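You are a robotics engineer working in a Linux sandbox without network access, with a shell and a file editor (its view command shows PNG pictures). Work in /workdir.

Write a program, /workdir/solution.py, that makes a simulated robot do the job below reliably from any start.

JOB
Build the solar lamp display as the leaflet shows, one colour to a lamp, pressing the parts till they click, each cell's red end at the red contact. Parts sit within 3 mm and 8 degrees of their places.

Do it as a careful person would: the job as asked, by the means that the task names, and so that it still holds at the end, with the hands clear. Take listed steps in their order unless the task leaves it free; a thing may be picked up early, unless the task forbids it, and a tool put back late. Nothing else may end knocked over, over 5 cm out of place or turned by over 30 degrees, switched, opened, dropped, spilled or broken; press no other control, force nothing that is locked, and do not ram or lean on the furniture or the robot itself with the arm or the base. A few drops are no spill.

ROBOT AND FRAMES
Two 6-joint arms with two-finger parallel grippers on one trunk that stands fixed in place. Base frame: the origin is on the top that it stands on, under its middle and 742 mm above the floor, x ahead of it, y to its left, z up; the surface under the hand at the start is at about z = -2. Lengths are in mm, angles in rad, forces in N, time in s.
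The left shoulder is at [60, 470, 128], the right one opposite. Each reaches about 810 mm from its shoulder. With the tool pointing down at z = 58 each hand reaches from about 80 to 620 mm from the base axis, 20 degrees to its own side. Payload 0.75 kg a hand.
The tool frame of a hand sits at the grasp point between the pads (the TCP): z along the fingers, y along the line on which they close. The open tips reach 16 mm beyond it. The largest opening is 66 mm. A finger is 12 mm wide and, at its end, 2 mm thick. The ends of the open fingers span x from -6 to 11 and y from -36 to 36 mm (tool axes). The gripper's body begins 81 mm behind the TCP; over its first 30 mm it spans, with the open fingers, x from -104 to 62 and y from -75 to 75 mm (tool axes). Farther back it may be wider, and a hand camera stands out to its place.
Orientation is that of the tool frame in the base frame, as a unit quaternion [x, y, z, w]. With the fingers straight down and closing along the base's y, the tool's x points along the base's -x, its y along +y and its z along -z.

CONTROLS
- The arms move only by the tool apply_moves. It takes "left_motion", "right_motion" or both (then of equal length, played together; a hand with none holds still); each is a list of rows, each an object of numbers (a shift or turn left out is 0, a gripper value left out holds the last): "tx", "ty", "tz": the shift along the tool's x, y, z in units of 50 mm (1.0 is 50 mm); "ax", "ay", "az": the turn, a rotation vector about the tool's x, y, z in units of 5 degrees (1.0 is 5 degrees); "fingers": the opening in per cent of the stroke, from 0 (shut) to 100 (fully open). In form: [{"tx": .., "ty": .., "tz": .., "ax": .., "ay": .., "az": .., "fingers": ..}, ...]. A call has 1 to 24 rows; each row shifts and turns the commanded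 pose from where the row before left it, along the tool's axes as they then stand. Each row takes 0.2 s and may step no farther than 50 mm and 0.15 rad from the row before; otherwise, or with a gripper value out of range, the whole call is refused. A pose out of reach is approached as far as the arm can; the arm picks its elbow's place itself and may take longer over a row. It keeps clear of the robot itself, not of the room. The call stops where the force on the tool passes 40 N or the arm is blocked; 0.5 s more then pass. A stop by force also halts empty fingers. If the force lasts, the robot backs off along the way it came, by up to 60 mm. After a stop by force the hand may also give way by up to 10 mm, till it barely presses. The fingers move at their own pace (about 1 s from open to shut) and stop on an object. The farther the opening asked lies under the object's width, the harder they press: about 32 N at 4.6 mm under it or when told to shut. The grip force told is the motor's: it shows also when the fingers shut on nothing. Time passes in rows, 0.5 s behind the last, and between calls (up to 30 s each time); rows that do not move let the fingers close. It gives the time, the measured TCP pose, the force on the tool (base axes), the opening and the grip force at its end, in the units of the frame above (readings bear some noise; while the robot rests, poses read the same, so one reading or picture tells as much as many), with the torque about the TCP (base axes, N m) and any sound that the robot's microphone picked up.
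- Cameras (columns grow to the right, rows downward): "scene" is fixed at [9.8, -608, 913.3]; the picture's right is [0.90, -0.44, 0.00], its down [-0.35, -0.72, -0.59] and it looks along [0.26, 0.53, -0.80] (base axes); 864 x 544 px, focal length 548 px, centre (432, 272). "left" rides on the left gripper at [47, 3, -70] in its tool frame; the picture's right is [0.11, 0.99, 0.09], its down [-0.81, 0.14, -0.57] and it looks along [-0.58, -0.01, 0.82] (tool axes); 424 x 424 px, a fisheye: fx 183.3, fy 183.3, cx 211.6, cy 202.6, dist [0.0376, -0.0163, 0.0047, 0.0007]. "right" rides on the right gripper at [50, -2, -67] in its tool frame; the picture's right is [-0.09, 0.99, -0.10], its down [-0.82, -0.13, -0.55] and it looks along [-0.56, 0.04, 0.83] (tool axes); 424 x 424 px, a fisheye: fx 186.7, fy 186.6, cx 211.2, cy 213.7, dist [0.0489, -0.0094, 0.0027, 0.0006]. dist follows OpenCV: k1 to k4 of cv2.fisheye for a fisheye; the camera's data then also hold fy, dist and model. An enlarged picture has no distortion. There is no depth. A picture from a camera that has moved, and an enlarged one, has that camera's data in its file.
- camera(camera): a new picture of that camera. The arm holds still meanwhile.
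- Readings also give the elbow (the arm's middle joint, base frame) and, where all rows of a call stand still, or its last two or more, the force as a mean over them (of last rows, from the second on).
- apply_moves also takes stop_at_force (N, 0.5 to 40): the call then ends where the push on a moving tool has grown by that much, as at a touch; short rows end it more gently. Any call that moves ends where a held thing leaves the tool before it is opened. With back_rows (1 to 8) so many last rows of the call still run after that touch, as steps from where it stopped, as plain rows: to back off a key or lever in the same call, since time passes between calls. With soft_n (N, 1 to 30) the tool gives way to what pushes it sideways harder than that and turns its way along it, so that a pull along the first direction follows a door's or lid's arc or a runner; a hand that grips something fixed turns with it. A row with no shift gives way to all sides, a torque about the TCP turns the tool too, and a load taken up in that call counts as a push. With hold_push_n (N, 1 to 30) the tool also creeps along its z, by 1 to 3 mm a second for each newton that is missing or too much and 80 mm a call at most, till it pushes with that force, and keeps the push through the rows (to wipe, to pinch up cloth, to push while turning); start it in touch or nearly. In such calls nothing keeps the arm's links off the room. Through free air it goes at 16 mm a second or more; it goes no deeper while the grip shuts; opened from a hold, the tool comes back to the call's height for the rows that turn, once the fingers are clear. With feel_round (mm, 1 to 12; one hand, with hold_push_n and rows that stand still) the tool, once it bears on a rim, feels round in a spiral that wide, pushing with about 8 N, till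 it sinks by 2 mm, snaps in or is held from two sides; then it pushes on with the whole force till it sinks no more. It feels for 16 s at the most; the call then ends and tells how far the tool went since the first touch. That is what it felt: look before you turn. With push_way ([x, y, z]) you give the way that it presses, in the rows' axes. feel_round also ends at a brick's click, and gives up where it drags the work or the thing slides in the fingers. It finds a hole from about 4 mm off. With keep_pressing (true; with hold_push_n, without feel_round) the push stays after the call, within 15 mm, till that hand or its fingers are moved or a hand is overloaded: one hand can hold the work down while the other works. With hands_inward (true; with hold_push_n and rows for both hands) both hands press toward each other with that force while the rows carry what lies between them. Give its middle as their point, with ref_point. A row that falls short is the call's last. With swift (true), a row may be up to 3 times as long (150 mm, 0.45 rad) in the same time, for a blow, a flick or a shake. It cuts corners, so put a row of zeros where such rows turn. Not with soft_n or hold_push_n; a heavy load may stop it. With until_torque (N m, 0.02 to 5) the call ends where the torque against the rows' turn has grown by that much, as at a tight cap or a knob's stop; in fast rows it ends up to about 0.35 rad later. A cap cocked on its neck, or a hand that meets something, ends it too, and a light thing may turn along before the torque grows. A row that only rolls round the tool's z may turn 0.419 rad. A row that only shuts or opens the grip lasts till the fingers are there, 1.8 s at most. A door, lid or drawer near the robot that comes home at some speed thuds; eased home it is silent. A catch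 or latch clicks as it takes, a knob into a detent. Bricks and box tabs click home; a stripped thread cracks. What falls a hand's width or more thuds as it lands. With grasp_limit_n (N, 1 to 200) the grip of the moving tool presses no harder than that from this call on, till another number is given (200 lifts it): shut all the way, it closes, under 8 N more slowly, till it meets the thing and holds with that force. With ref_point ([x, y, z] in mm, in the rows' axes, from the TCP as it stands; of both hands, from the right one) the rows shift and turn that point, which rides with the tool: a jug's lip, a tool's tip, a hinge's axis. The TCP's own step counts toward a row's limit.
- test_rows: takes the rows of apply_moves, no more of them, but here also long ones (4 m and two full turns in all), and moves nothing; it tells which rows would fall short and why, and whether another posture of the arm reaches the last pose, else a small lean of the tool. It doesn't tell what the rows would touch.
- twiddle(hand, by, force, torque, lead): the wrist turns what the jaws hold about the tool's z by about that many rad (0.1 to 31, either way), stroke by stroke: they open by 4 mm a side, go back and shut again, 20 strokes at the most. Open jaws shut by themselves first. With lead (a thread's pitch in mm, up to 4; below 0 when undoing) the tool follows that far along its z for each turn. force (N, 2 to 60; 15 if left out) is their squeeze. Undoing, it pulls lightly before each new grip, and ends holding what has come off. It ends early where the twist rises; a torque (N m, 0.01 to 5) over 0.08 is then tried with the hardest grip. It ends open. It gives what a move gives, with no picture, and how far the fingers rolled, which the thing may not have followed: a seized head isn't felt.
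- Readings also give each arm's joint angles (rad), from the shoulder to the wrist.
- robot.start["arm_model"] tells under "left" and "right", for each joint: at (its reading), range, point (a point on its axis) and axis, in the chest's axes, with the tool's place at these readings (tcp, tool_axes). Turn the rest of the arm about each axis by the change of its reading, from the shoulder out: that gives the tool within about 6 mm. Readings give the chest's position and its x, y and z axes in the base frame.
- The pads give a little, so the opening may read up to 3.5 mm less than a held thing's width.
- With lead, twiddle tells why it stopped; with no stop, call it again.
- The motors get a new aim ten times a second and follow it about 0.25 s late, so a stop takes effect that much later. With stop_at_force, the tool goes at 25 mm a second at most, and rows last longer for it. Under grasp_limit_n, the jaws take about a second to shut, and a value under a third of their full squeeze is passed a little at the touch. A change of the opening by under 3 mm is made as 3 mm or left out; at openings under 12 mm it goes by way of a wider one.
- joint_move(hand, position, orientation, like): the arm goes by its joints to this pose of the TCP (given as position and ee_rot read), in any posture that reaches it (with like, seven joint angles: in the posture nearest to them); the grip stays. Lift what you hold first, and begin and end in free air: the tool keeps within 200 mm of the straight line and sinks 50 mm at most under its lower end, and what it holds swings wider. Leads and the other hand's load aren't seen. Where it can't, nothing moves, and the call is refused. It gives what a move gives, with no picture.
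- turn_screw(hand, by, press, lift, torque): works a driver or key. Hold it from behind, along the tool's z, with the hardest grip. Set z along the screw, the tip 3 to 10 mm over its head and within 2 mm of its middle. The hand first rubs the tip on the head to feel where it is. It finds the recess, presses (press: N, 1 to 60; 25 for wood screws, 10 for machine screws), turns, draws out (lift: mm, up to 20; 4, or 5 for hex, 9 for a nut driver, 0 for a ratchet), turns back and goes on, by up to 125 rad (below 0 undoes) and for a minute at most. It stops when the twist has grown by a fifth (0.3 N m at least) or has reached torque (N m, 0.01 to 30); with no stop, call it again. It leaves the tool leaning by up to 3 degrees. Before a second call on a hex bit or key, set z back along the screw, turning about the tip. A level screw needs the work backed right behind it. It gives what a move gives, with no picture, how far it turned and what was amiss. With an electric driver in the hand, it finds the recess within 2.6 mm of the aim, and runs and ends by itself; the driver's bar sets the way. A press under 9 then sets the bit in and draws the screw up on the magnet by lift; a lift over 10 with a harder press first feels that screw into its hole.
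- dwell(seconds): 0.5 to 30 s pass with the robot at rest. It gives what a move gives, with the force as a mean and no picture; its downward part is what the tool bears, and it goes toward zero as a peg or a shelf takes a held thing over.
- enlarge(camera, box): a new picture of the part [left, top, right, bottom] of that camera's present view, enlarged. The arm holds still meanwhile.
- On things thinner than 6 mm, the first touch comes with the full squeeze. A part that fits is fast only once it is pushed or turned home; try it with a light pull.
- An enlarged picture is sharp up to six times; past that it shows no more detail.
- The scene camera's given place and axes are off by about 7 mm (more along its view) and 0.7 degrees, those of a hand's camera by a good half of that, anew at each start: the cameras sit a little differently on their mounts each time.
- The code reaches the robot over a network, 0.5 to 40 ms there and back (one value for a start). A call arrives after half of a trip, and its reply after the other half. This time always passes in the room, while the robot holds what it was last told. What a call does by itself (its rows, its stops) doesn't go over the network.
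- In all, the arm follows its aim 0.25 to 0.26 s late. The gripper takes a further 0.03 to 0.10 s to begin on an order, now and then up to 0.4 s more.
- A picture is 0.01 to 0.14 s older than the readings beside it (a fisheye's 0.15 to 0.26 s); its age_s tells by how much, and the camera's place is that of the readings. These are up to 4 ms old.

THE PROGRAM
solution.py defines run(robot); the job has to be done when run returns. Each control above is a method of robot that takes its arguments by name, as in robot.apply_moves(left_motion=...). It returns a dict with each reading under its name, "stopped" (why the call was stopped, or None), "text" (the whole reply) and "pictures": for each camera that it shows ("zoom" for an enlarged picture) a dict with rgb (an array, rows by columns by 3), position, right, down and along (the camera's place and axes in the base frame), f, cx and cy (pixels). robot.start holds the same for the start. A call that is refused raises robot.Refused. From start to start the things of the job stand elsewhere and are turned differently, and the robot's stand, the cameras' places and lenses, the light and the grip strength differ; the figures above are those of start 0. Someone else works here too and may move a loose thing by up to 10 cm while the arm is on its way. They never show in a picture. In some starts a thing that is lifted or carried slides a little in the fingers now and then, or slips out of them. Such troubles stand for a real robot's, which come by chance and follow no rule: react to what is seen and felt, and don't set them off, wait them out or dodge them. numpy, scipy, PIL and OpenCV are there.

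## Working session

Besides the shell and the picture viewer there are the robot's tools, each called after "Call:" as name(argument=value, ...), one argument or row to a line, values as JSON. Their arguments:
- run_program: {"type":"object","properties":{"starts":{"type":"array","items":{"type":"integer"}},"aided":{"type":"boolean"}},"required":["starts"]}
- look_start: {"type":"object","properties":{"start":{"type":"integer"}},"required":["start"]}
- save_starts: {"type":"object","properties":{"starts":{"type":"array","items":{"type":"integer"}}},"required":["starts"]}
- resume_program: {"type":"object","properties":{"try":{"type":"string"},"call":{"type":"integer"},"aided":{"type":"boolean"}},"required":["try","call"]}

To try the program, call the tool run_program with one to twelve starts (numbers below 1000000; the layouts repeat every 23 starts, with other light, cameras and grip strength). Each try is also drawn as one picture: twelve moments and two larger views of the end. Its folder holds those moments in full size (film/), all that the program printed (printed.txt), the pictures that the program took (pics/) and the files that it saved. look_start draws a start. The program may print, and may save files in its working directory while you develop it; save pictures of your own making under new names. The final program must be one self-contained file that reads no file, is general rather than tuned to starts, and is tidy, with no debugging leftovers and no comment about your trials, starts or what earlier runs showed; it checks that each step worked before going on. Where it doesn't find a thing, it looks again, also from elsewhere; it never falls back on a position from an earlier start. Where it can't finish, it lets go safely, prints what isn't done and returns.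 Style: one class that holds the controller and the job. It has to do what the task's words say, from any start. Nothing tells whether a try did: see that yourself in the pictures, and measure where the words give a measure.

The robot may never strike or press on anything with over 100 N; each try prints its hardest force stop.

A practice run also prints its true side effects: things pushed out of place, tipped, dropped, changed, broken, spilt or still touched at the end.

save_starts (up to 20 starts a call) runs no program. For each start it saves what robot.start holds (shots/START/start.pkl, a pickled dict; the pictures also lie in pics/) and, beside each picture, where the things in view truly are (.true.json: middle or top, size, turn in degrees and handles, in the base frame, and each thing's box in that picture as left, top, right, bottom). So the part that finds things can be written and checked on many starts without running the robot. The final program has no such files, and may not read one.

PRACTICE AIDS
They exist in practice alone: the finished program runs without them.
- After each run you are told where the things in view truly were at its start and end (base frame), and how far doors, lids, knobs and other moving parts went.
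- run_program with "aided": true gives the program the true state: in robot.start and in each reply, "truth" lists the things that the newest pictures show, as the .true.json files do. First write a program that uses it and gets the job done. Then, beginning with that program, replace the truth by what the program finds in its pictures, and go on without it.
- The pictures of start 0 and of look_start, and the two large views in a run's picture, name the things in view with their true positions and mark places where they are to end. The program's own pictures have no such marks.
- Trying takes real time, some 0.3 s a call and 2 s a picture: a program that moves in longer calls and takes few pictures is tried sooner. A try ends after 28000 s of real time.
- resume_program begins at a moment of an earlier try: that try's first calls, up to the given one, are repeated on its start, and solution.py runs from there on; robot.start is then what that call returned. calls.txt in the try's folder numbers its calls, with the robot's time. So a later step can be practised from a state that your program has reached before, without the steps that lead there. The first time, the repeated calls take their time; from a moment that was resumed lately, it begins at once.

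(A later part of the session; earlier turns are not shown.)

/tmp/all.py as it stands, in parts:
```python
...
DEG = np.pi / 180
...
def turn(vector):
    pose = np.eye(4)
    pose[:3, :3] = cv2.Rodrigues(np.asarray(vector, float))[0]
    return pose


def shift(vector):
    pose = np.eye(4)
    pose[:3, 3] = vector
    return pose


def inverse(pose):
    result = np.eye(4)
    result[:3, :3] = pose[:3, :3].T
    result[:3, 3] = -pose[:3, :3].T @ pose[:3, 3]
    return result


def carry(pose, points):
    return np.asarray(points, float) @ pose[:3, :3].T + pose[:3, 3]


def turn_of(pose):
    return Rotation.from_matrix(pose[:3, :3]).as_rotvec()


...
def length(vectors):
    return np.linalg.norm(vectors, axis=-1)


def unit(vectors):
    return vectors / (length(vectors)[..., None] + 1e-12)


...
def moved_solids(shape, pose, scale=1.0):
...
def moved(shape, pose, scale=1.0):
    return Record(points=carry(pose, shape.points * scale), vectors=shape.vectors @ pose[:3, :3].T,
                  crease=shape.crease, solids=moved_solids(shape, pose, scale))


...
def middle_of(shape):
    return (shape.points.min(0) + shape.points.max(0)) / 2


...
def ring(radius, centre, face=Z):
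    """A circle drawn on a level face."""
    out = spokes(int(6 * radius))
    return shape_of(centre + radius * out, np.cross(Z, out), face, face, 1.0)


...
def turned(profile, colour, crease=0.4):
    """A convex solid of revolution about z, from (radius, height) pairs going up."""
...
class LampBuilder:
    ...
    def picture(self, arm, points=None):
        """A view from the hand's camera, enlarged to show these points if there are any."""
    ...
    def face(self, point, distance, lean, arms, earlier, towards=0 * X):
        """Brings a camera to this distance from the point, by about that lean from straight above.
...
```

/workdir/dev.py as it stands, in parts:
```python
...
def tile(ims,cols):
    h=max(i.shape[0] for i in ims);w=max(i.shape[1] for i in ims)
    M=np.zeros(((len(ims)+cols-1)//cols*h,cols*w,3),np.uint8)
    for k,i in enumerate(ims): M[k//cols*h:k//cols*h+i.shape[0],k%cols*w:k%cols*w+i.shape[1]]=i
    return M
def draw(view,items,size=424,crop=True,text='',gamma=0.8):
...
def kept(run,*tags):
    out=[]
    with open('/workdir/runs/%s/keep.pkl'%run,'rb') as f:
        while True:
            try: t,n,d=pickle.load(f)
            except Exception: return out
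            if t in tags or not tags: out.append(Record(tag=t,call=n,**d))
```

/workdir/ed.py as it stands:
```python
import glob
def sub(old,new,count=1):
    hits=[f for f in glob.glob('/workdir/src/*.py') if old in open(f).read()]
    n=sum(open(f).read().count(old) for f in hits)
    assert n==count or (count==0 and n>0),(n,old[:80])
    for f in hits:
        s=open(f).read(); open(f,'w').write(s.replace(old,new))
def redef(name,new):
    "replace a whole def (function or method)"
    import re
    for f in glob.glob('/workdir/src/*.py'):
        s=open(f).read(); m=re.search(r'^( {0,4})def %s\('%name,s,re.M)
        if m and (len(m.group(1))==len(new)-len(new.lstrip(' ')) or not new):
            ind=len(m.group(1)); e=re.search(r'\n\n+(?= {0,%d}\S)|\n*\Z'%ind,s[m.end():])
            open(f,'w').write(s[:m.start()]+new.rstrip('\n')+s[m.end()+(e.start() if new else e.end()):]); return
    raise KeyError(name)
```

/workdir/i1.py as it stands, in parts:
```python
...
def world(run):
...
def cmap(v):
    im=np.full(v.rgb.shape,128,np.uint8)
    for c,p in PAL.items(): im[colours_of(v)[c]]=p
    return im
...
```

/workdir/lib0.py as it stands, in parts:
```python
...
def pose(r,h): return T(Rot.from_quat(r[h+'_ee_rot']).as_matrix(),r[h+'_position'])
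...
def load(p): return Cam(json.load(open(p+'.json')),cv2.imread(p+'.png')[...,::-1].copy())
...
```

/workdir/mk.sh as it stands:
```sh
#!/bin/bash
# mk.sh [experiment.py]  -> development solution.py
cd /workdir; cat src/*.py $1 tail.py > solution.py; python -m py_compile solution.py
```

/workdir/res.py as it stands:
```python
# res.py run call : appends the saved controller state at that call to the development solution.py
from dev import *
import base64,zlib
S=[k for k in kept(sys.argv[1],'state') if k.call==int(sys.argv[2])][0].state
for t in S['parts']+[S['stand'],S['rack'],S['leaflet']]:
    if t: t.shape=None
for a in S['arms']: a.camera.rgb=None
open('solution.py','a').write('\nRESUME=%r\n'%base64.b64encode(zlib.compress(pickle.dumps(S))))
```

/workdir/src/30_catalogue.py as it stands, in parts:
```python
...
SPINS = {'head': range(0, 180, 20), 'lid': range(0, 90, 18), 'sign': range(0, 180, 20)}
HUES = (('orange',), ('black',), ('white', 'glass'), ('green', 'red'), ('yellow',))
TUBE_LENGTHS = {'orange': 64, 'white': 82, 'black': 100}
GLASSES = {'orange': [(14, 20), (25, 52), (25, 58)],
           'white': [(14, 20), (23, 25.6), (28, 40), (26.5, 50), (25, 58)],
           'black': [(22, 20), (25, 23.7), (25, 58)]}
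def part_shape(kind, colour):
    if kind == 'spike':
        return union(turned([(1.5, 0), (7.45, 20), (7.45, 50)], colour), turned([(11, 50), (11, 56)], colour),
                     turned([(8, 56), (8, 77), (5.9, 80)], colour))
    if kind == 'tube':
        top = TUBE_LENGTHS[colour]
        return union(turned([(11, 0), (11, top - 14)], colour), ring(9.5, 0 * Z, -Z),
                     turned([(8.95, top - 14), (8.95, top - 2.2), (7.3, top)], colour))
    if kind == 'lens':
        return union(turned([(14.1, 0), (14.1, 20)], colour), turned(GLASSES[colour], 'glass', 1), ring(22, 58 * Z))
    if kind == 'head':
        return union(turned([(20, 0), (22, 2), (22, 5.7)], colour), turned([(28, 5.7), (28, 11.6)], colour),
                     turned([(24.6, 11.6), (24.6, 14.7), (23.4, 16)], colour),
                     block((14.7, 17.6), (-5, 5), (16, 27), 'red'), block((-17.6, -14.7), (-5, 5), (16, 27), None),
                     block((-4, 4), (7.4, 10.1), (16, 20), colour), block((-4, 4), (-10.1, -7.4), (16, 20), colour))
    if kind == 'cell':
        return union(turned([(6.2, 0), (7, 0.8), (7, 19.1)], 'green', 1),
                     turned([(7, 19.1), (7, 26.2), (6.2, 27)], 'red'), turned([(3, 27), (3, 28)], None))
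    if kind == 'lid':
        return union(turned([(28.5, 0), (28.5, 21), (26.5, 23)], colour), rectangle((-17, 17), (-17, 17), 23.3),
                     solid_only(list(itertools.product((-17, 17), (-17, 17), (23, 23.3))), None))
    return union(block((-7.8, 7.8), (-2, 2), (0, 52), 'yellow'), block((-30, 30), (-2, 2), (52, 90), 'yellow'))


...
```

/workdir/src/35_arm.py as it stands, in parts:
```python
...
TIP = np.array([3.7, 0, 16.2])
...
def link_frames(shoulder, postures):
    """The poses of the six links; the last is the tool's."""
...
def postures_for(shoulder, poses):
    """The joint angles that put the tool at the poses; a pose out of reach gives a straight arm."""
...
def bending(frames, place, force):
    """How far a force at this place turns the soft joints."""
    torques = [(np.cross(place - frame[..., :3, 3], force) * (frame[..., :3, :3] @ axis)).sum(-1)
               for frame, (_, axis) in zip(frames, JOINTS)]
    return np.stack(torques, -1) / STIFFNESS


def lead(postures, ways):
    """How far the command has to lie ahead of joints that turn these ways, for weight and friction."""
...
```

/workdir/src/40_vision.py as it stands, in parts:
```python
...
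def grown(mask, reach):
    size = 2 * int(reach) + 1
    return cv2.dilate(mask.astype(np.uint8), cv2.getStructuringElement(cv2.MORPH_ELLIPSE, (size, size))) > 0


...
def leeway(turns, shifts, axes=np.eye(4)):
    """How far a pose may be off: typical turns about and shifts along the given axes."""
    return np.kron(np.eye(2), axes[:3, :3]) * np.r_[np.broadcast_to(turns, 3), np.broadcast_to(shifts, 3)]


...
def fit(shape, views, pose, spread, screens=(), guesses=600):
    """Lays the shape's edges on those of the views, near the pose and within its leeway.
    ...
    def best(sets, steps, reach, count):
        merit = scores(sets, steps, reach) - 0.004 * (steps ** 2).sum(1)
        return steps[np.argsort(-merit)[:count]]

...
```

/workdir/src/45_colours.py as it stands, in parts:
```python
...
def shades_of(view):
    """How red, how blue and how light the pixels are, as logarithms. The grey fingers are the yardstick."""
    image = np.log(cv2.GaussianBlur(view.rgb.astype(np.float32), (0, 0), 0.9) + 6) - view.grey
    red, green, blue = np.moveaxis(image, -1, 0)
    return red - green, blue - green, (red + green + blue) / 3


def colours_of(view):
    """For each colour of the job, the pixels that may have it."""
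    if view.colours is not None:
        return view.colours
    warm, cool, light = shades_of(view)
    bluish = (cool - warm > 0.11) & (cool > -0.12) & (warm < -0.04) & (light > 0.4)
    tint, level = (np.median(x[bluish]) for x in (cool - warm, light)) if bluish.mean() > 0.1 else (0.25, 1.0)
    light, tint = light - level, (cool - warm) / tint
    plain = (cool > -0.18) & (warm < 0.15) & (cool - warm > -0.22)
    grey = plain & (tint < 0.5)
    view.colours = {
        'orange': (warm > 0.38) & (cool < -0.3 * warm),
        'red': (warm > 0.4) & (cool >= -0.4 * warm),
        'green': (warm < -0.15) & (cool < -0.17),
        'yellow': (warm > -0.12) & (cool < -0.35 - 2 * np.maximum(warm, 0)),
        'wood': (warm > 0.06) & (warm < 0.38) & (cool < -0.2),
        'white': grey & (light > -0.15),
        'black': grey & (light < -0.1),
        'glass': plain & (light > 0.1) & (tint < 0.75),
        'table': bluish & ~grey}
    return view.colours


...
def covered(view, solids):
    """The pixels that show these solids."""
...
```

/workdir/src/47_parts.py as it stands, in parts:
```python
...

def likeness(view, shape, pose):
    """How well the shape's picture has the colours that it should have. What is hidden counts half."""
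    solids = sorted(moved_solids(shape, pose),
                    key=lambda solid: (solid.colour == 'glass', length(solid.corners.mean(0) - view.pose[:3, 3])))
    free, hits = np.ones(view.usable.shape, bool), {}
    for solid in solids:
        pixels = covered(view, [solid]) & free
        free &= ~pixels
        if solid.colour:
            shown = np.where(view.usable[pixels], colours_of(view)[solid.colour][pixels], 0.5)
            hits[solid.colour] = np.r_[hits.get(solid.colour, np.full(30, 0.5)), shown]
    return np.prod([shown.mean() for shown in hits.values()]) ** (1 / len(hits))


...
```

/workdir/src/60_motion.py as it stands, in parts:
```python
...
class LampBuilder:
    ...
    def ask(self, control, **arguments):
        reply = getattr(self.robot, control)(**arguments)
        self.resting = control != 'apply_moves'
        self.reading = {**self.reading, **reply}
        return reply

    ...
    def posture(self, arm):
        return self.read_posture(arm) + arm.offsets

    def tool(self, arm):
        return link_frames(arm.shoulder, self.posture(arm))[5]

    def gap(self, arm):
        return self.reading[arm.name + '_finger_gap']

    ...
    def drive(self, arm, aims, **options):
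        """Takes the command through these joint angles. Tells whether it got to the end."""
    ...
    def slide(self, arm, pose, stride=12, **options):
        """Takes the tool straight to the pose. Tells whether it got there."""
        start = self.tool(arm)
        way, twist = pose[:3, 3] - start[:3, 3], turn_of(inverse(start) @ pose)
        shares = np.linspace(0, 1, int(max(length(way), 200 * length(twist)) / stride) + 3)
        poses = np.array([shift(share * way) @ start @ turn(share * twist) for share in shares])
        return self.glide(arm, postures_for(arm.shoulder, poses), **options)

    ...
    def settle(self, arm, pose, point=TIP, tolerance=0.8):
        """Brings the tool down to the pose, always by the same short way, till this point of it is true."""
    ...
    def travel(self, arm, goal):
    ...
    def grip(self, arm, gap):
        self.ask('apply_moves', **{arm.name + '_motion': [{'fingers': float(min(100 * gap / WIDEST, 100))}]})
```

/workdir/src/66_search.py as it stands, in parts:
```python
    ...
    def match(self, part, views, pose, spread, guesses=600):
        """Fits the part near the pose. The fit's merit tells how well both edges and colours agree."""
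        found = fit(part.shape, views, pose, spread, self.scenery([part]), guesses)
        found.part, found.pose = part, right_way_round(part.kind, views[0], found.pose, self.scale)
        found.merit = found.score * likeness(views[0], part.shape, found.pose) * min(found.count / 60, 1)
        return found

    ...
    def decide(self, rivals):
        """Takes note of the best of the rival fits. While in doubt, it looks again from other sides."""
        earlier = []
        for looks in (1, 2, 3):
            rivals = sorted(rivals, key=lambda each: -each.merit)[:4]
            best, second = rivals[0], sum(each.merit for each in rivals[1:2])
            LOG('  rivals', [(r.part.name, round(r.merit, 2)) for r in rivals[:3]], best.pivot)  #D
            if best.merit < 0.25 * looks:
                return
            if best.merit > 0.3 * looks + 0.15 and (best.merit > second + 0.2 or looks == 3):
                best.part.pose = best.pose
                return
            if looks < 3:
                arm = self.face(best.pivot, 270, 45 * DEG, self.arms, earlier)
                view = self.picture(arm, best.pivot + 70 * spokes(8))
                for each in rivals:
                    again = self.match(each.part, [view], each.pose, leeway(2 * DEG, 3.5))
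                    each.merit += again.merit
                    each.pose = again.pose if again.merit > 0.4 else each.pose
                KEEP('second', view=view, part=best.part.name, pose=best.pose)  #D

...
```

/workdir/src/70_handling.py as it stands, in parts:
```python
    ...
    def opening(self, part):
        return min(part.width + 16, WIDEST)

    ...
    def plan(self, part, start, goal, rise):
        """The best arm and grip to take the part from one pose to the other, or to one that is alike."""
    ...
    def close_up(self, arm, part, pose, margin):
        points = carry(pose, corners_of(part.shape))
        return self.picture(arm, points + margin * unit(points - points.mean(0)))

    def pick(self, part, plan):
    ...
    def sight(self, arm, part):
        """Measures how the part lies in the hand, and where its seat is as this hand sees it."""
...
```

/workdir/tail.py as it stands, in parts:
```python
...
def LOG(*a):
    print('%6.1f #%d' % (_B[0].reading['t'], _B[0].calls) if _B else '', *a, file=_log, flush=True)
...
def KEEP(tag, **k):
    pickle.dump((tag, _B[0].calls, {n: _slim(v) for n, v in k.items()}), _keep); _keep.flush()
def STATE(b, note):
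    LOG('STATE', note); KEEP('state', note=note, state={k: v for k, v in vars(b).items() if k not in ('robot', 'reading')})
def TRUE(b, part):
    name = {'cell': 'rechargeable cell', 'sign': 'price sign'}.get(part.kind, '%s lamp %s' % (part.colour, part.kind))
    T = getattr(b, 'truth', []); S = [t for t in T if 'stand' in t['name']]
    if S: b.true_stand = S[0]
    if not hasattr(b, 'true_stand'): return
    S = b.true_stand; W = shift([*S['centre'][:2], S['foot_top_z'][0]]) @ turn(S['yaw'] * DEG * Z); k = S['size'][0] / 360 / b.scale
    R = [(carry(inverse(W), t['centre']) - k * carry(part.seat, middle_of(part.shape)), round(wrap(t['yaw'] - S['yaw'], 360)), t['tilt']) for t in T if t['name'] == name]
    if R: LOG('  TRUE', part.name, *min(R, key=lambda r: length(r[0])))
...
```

```bash
cd /workdir && cut -c1-170 runs/016_start4/log.txt | tail -n +5; tail -n 21 runs/016_start10/log.txt
```

```text
  85.3 #45 stand 0.65 [309.6  16.6  -6. ] -88.5 [0.8 0.1]
 129.6 #69 adjust 16 [317.2   7.4  -7.5] -88.0 361.2 29 [-0.9  0.2  0.8  1.4 -1.8 -0.4] [ 0.5  0.5 -0.4 -1.2  1.1  0.3]
 135.4 #72 leaflet 0.68 [559.4 -13.1   9.7] [-0.4 -0.3  4.4]
 135.4 #73 plan [ 60. 198. 166.] [ 59.5 191.   86.5] [ 58.5 174.   56.5]
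 140.6 #77 rack [0.7 0.7 0.1 0.2 0.1 0.1 0.3 0.2 0.1 0.2 0.1 0.2] [344.8 337.5   7.5] [346.1 339.   -7.3] [-0.1  0.  -0.8]
 145.6 #84   rivals [('white tube', 0.85), ('white spike', 0.25), ('white lens', 0.07)] [405.1 489.3   3.9]
 145.6 #84   rivals [('orange spike', 0.75), ('orange tube', 0.18), ('orange lid', 0.03)] [283.6 480.6   2.2]
 145.6 #84   rivals [('black spike', 0.02), ('black tube', 0.01), ('black head', 0.0)] [321.9 446.    2.5]
 145.6 #84   rivals [('orange cell', 0.55)] [112.7 319.4  -1.7]
 152.0 #88   rivals [('white spike', 0.8), ('white tube', 0.18), ('white lens', 0.04)] [475.  294.3   2. ]
 156.7 #95   rivals [('orange tube', 0.71), ('orange spike', 0.18), ('orange lid', 0.03)] [453.5  95.4   4.2]
 156.7 #95   rivals [('black spike', 0.54), ('black tube', 0.07), ('black lid', 0.01)] [472.  194.5   1.2]
 156.7 #95   rivals [('black tube', 0.48), ('black spike', 0.29), ('black head', 0.02)] [408.4 298.6  51.3]
 163.2 #98   rivals [('black tube', 1.05), ('black spike', 0.44), ('black head', 0.04)] [408.4 298.6  51.3]
 163.2 #98   rivals [('price sign', 0.67)] [365.3 244.   45. ]
 169.3 #104   rivals [('white cell', 0.56)] [271.  209.4  -2.3]
 169.3 #104   rivals [('black cell', 0.54)] [ 63.9 249.6  -0.4]
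 174.2 #109   rivals [('black lens', 0.17), ('white lid', 0.15), ('white lens', 0.14)] [ 125.9 -218.4   23.4]
 174.2 #109   rivals [('orange lid', 0.79), ('orange head', 0.08), ('orange tube', 0.08)] [470.4 -12.9   3.6]
 189.6 #116   rivals [('orange head', 0.44), ('orange lid', 0.19), ('orange tube', 0.1)] [ 433.1 -201.3    6.5]
 195.4 #119   rivals [('orange head', 0.87), ('orange lid', 0.38), ('orange tube', 0.2)] [ 433.1 -201.3    6.5]
 195.4 #119   rivals [('black head', 0.46), ('black lid', 0.14), ('black spike', 0.06)] [ 512.2 -166.6    6.2]
 212.5 #130   rivals [('orange lens', 0.4), ('white lens', 0.26), ('white lid', 0.17)] [ 583.5 -391.    23.8]
 220.1 #133   rivals [('orange lens', 0.82), ('white lens', 0.6), ('white lid', 0.2)] [ 583.5 -391.    23.8]
 220.1 #133   rivals [('white lens', 0.57), ('white lid', 0.28), ('white head', 0.18)] [ 320.7 -281.1   23. ]
 230.6 #140   rivals [('white head', 0.57), ('white lens', 0.51), ('white lid', 0.36)] [ 132.1 -319.6    9.6]
 237.4 #143   rivals [('white head', 1.12), ('white lid', 0.64), ('white lens', 0.6)] [ 132.1 -319.6    9.6]
 237.4 #143   rivals [('black lens', 0.34), ('white lens', 0.33), ('white lid', 0.16)] [ 130.2 -219.4   24.1]
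 242.8 #146   rivals [('white lens', 0.59), ('black lens', 0.5), ('white head', 0.23)] [ 130.2 -219.1   23.6]
 247.2 #149   rivals [('white lens', 0.94), ('black lens', 0.61), ('white head', 0.39)] [ 130.2 -219.1   23.6]
 247.2 #149   rivals [('black lid', 0.59), ('black head', 0.14), ('black spike', 0.02)] [ 284.3 -466.9    7.2]
 252.6 #153   rivals [('white lid', 0.9), ('white lens', 0.14), ('white head', 0.08)] [ 418.7 -529.9    7.2]
 276.5 #167   rivals [('white lens', 0.36), ('white lid', 0.28), ('white head', 0.12)] [ 131.8 -217.5   22.3]
 283.2 #170   rivals [('white lens', 0.66), ('white lid', 0.3), ('white tube', 0.25)] [ 131.8 -217.5   22.3]
 287.8 #173   rivals [('white lens', 1.04), ('white tube', 0.36), ('white lid', 0.31)] [ 131.8 -217.5   22.3]
 307.1 #184   rivals [('white lens', 0.23), ('white tube', 0.05), ('white head', 0.05)] [ 139.4 -222.5   20.8]
 415.7 #231   rivals [('white lens', 0.33), ('white lid', 0.28), ('black lens', 0.2)] [ 130.3 -219.2   24.1]
 425.3 #235   rivals [('white lens', 0.58), ('black lens', 0.35), ('white lid', 0.32)] [ 130.3 -219.2   24.1]
 429.6 #238   rivals [('white lens', 0.94), ('white lid', 0.49), ('black lens', 0.45)] [ 130.3 -219.2   24.1]
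 429.6 #238   rivals [('black lens', 0.19), ('black head', 0.04), ('black spike', 0.02)] [ 130.4 -219.2   24.3]
 443.8 #245 orange spike [283.6 480.6   2.2] 83 left 3.4 -75
 443.8 #245 white spike [475.  294.3   2. ] 82 left 3.0 -65
 443.8 #245 black spike [472.  194.5   1.2] 84 left 1.8 -65
 443.8 #245 orange tube [453.5  95.4   4.2] 90 left 0.4 -60
 443.8 #245 white tube [405.1 489.3   3.9] 89 left 0.0 -50
 443.8 #245 black tube [407.9 298.6  50.6] 1 left 0.0 -50
 443.8 #245 orange lens [ 583.3 -392.7   24.5] 1 right 0.0 -25
 443.8 #245 white lens [ 320.7 -281.1   23. ] 1 right 0.0 -25
 443.8 #245 black lens MISSING
 443.8 #245 orange head [ 433.2 -201.2    7.1] 0 right 0.0 -25
 443.8 #245 white head [ 133.  -320.    10.3] 1 right 0.1 -25
 443.8 #245 black head [ 512.2 -166.6    6.2] 0 right 2.0 -45
 443.8 #245 orange cell [112.7 319.4  -1.7] 91 left 1.9 110
 443.8 #245 white cell [271.  209.4  -2.3] 90 left inf -140
 443.8 #245 black cell [ 63.9 249.6  -0.4] 90 left 0.1 -90
 443.8 #245 orange lid [470.4 -12.9   3.6] 1 right 0.0 -25
 443.8 #245 white lid [ 418.7 -529.9    7.2] 0 right 0.1 -25
 443.8 #245 black lid [ 284.3 -466.9    7.2] 0 right 1.6 -45
 443.8 #245 price sign [365.3 244.   45. ] 2 left 0.2 -35
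 443.8 #245 STATE surveyed
 443.8 #245 real 274 cpu 56
 447.5 #262 orange spike [478.8 262.9   3.1] 83 left 2.0 -75
 447.5 #262 white spike [485.1 410.3   2.3] 90 left 0.3 -65
 447.5 #262 black spike [294.3 583.3   0.5] 84 left 0.0 -55
 447.5 #262 orange tube [199.  227.    3.5] 89 left 0.2 -60
 447.5 #262 white tube [565.1 244.2   3.2] 91 left 1.7 -80
 447.5 #262 black tube [425.5 383.7  45.5] 1 left 0.0 -50
 447.5 #262 orange lens [ 511.2 -176.8   24.2] 1 right 0.0 -25
 447.5 #262 white lens [ 481.2 -402.1   23. ] 1 right 0.2 -35
 447.5 #262 black lens MISSING
 447.5 #262 orange head [486.6 -64.4   6.3] 0 right 0.1 -25
 447.5 #262 white head [435.1 140.    6.6] 0 left 0.0 -25
 447.5 #262 black head [ 321.7 -413.8    7.4] 0 right 4.4 -55
 447.5 #262 orange cell [257.3 372.9  -1.6] 91 left 0.3 100
 447.5 #262 white cell [371.8 597.9  -2.2] 92 left 0.0 90
 447.5 #262 black cell [411.2 438.9   5.7] 91 left inf -140
 447.5 #262 orange lid [113.5  50.3   5.8] 1 left 0.0 -25
 447.5 #262 white lid [  96.3 -255.1    7.8] 0 right 0.2 -35
 447.5 #262 black lid [ 276.5 -225.8    5. ] 0 left 2.0 -45
 447.5 #262 price sign [381.  334.6  41.7] 1 left 0.2 -25
 447.5 #262 STATE surveyed
 447.5 #262 real 285 cpu 60
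```

```bash
cd /workdir && export OPENBLAS_NUM_THREADS=1 && cat > /tmp/t.py <<'EOF'
from i1 import *
ims=[]
for run,s in (('016_start4',1.003),('016_start10',.922)):
    for k in [k for k in kept(run,'second') if 'lens' in k.part][:4]:
        f=fit(moved(part_shape('lens','black'),np.eye(4),s),[k.view],k.pose,leeway(DEG,3))
        it=[(moved(part_shape('lens','black'),np.eye(4),s),f.pose)]
        ims+=[draw(k.view,it,400,True,'%.2f'%f.score)]; k.view.rgb=cmap(k.view)[...,::-1]; ims+=[draw(k.view,it,400,True)]
cv2.imwrite('v/a.png',tile(ims[:12],4))
EOF
python /tmp/t.py
```

```text
(no output)
```

View /workdir/v/a.png

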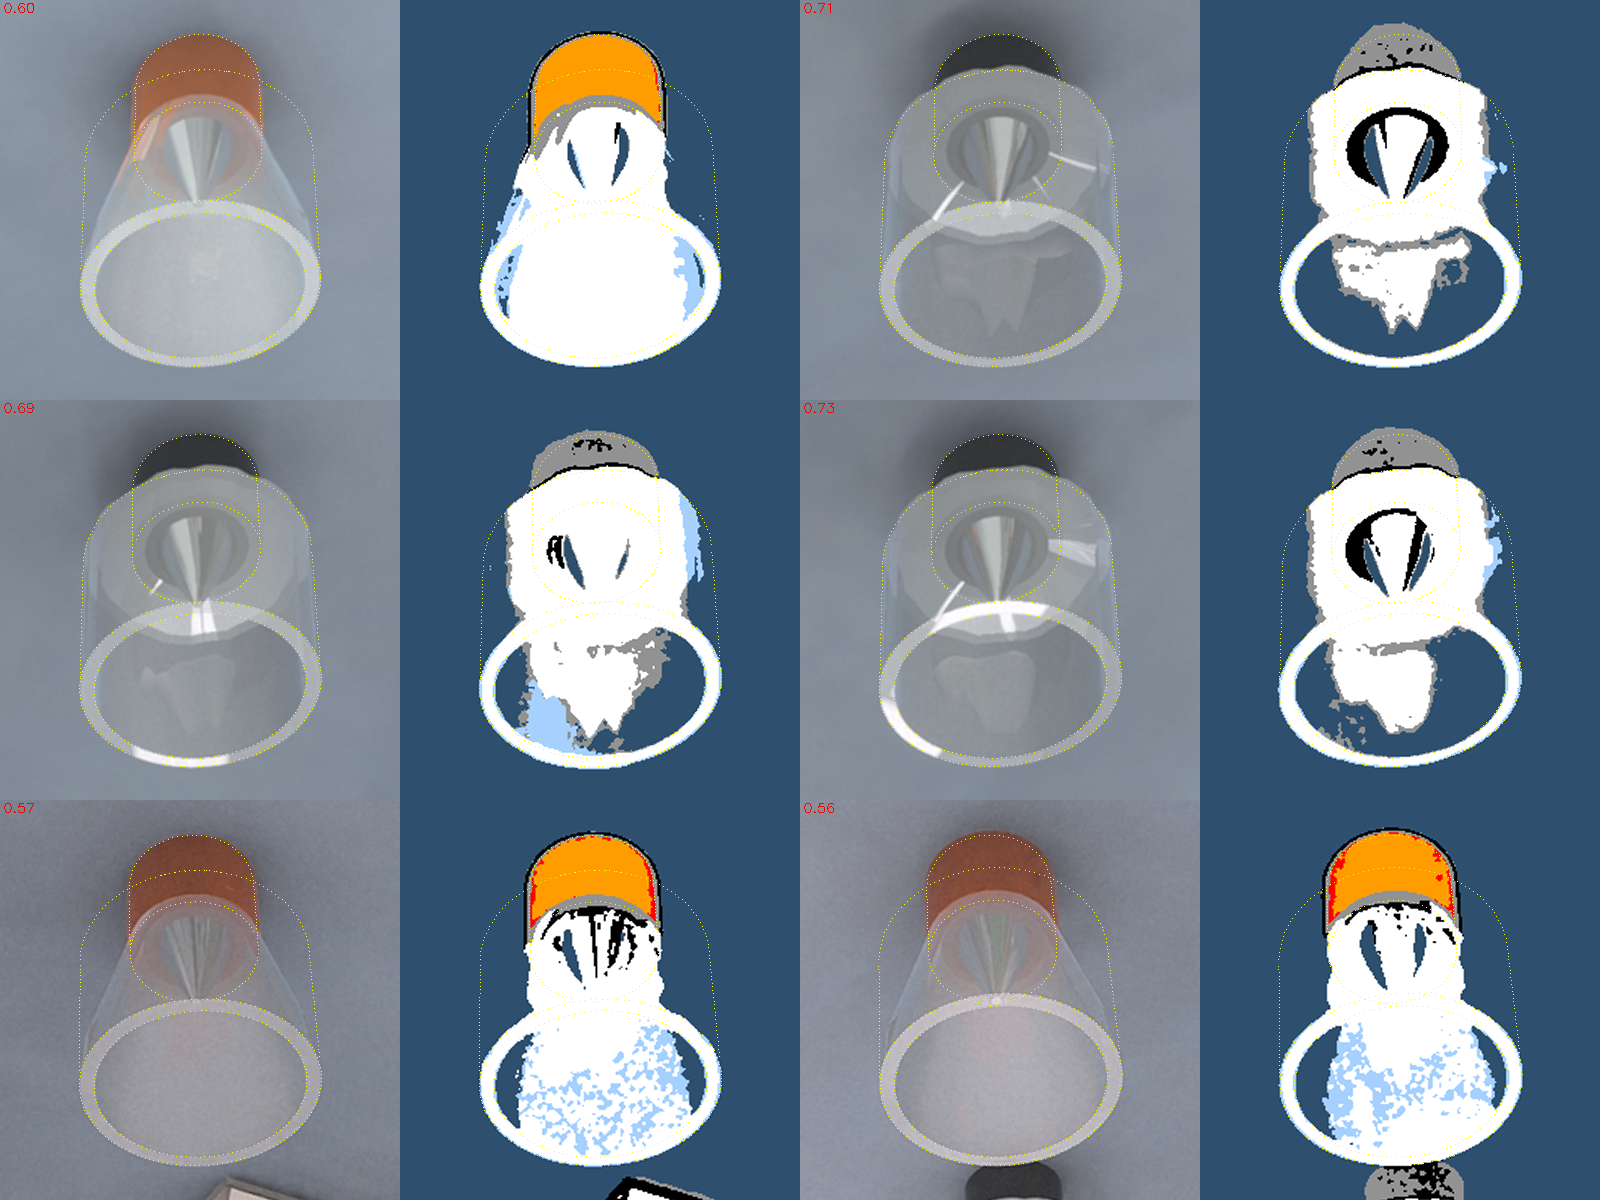

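```bash
cd /workdir && export OPENBLAS_NUM_THREADS=1 && cat > /tmp/t.py <<'EOF'
from i1 import *
R={}
for s in (0,1,3,4,5,6):
    b,K=world('015_start%d'%s); T=json.load(open(glob.glob('shots/%d/pics/*scene*.true.json'%s)[0]))['things']
    for t in T:
        w=t['name'].split()
        if w[0] not in('black','white') or w[-1] not in('lens','head','lid'): continue
        sh=moved(part_shape(w[-1],w[0]),np.eye(4),b.scale); P=shift([*t['centre'][:2],b.table])@turn(t['yaw']*DEG*Z)
        for k in K:
            if k.tag=='seed' and length(k.point[:2]-t['centre'][:2])<40:
                v=k.view; f=fit(sh,[v],P,leeway(DEG,4),guesses=300); v.edges=None
                if f.score<.5: continue
                S=moved_solids(sh,f.pose); m=covered(v,[x for x in S if x.colour==w[0]])&~covered(v,[x for x in S if x.colour!=w[0]]); m=~grown(~m,2)&v.usable
                if m.sum()<100: continue
                warm,cool,light=shades_of(v); tb=colours_of(v)['table']
                R.setdefault((w[0],w[-1]),[]).append(np.r_[np.percentile(light[m]-np.median(light[tb]),(15,50,85)),np.median((cool-warm)[m])/np.median((cool-warm)[tb])])
for k in sorted(R): a=np.array(R[k]); print(k,len(a),'min',a.min(0),'med',np.median(a,0),'max',a.max(0))
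EOF
python /tmp/t.py
```

```text
('black', 'head') 26 min [-0.88 -0.62 -0.56 -0.02] med [-0.66 -0.47 -0.41  0.03] max [-0.44 -0.33 -0.28  0.28]
('black', 'lens') 10 min [-1.31 -1.28 -1.22  0.32] med [-1.14 -1.12 -1.05  0.45] max [-0.95 -0.92 -0.82  0.59]
('black', 'lid') 32 min [-1.16 -0.86 -0.59 -0.  ] med [-0.79 -0.43 -0.39  0.05] max [-0.43 -0.24 -0.22  0.46]
('white', 'head') 19 min [ 0.    0.38  0.39 -0.37] med [ 0.33  0.49  0.55 -0.24] max [ 0.55  0.62  0.68 -0.11]
('white', 'lens') 16 min [-0.32 -0.27 -0.21 -0.14] med [-0.21 -0.14 -0.08  0.01] max [-0.02  0.01  0.07  0.25]
('white', 'lid') 38 min [-0.14  0.04  0.4  -0.38] med [ 0.12  0.47  0.54 -0.16] max [0.66 0.71 0.73 0.02]
```

```bash
cd /workdir && export OPENBLAS_NUM_THREADS=1 && cat > /tmp/e.py <<'EOF'
from ed import *
sub("""        'white': grey & (light > -0.15),
        'black': grey & (light < -0.1),
""","""        'white': grey & (light > -0.35),
        'black': grey & (light < -0.15) | plain & (light < -0.7),
        'dark': plain & (light < -0.7),
""")
sub("turned([(14.1, 0), (14.1, 20)], colour), turned(GLASSES[colour], 'glass', 1), ring(22, 58 * Z))","turned([(14.1, 0), (14.1, 20)], 'dark' if colour == 'black' else colour),\n                     turned(GLASSES[colour], 'glass', 1), ring(22, 58 * Z))")
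sub("('black',), ('white', 'glass')","('black', 'dark'), ('white', 'glass')")
redef('likeness','''def likeness(view, shape, pose):
    """How well the shape's picture has the colours that it should have. Hidden or clear spots count half."""
    solids = sorted(moved_solids(shape, pose), key=lambda solid: length(solid.corners.mean(0) - view.pose[:3, 3]))
    free, hits = np.ones(view.usable.shape, bool), {}
    for solid in solids:
        pixels = covered(view, [solid]) & free
        free &= ~pixels
        if solid.colour:
            shown = np.where(view.usable[pixels], colours_of(view)[solid.colour][pixels], 0.5)
            shown = shown.clip(0.5 * (solid.colour == 'glass'))
            hits[solid.colour] = np.r_[hits.get(solid.colour, np.full(100, 0.5)), shown]
    return np.prod([shown.mean() for shown in hits.values()]) ** (1 / len(hits))
''')
sub("self.face(best.pivot, 270, 45 * DEG","self.face(best.pivot, 270, 50 * DEG")
EOF
python /tmp/e.py
cat > x4.py <<'EOF'
def place0(b,part,plan):
    arm=plan.arm; n=arm.name
    def tf(seat,h): return shift(h*Z)@seat@plan.spin@arm.grip
    seat=b.stand.pose@part.seat; T=tf(seat,part.depth+22)
    cam=unit((T@arm.mount)[:3,3]-carry(T,TIP)); aside=np.clip(110*(cam[2]-0.62),0,45)*unit(-T[:3,0]*(1,1,0))
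    b.travel(arm,postures_for(arm.shoulder,shift(aside)@T)); LOG('  aside',aside)
    for k in range(1 if length(aside)>12 else 2):
        seat=b.sight(arm,part); nose=carry(inverse(arm.grip),middle_of(part.shape)*(part.kind=='cell'))
        if k==0: b.slide(arm,tf(seat,part.depth+12))
        b.settle(arm,tf(seat,part.depth+8),nose); LOG('  settled',carry(b.tool(arm),nose)-carry(tf(seat,part.depth+8),nose))
    b.picture(arm); TRUE(b,part)
    def tell(w): LOG('  ',w,carry(b.tool(arm),nose)-carry(tf(seat,0),nose),'rot',turn_of(b.tool(arm)@inverse(tf(seat,0)))/DEG,'F',b.reading[n+'_force'],b.gap(arm))
    tell('hover'); b.slide(arm,tf(seat,0),4); tell('down'); aim=arm.aim.copy()
    for F in (7,14,21,28):
        ok=b.drive(arm,[aim+bending(link_frames(arm.shoulder,b.posture(arm)),carry(b.tool(arm),TIP),-F*Z)]); tell('press %d'%F)
        if not ok or 'click' in b.reading['text']: break
    q=b.posture(arm); b.drive(arm,[q-arm.offsets+lead(q,0)]); tell('relax')
    b.grip(arm,b.opening(part)); tell('open'); arm.load=None; part.pose=b.stand.pose@part.seat; part.built=True
    b.slide(arm,shift(45*Z)@b.tool(arm),8)
    v=b.close_up(arm,part,seat,20); f=b.match(part,[v],seat,leeway(2*DEG,2)); KEEP('after',view=v,part=part.name,pose=f.pose)
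    LOG('  after',round(f.score,2),f.pivot-carry(seat,middle_of(part.shape))); b.picture(arm); TRUE(b,part)
def exp(b):
    b.ask('camera',camera='scene'); TRUE(b,b.parts[0])
    for p in b.parts:
        if p.built or p.colour not in ('white',): continue
        if p.kind=='cell': p.pose,b.parts[14].pose=b.parts[14].pose,p.pose
        pl=b.plan(p,p.pose,b.stand.pose@p.seat,p.depth+25); LOG(p.name,pl.arm.name,round(pl.cost,1),round(np.arctan2(pl.grip[2,0],-pl.grip[2,2])/DEG))
        b.pick(p,pl); place0(b,p,pl); STATE(b,p.name)
EOF
./mk.sh x4.py && python res.py 016_start4 245; tail -2 runs/016_start4/calls.txt
```

```text
244 443.8 s dwell
245 443.9 s enlarge
```

Call:
resume_program(
  try="016_start4",
  call=245,
  aided=true,
)

```text
start 4: the program ran to its end; ended at 793 s after 270 calls; force stops 0; side effects: none; picture: runs/017_start4/film.png
truly, at the start (base frame, mm): lamp display stand middle [319.0, 8.0, 25.0], turned -88.0 degrees; price sign middle [368.0, 246.0, 49.0], turned 0.0 degrees; black lamp spike middle [473.0, 198.0, 5.0], turned -93.0 degrees; black lamp tube middle [408.0, 302.0, 54.0], turned 145.0 degrees; black lamp lens middle [132.0, -219.0, 25.0], turned -145.0 degrees; black lamp head middle [517.0, -165.0, 10.0], turned 158.0 degrees; rechargeable cell middle [114.0, 322.0, 3.0], turned 17.0 degrees; black lamp lid middle [288.0, -466.0, 7.0], turned 10.0 degrees; white lamp spike middle [474.0, 298.0, 5.0], turned 65.0 degrees; white lamp tube middle [404.0, 492.0, 7.0], turned -50.0 degrees; white lamp lens middle [322.0, -283.0, 25.0], turned -31.0 degrees; white lamp head middle [135.0, -319.0, 10.0], turned 132.0 degrees; rechargeable cell middle [67.0, 248.0, 3.0], turned -115.0 degrees; white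 lamp lid middle [420.0, -529.0, 7.0], turned -94.0 degrees; orange lamp spike middle [282.0, 482.0, 5.0], turned 8.0 degrees; orange lamp tube middle [455.0, 99.0, 7.0], turned -131.0 degrees
truly, at the end (base frame, mm): lamp display stand middle [319.0, 8.0, 25.0], turned -88.0 degrees; price sign middle [368.0, 246.0, 49.0], turned 0.0 degrees; black lamp spike middle [470.0, 199.0, 6.0], turned -161.0 degrees; black lamp tube middle [408.0, 302.0, 54.0], turned 145.0 degrees; black lamp lens middle [132.0, -219.0, 25.0], turned -145.0 degrees; black lamp head middle [517.0, -165.0, 10.0], turned 158.0 degrees; rechargeable cell middle [114.0, 322.0, 3.0], turned 17.0 degrees; black lamp lid middle [288.0, -466.0, 7.0], turned 10.0 degrees; white lamp spike middle [318.0, 43.0, 44.0], turned 168.0 degrees; white lamp tube middle [318.0, 43.0, 102.0], turned 164.0 degrees; white lamp lens middle [318.0, 43.0, 158.0], turned -150.0 degrees; white lamp head middle [318.0, 43.0, 195.0], turned -88.0 degrees; rechargeable cell middle [318.0, 43.0, 206.0], turned -88.0 degrees; white lamp lid middle [318.0, 43.0, 206.0], turned 93.0 degrees; orange lamp spike middle [282.0, 482.0, 5.0], turned 8.0 degrees; orange lamp tube middle [455.0, 99.0, 7.0], turned -131.0 degrees
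```

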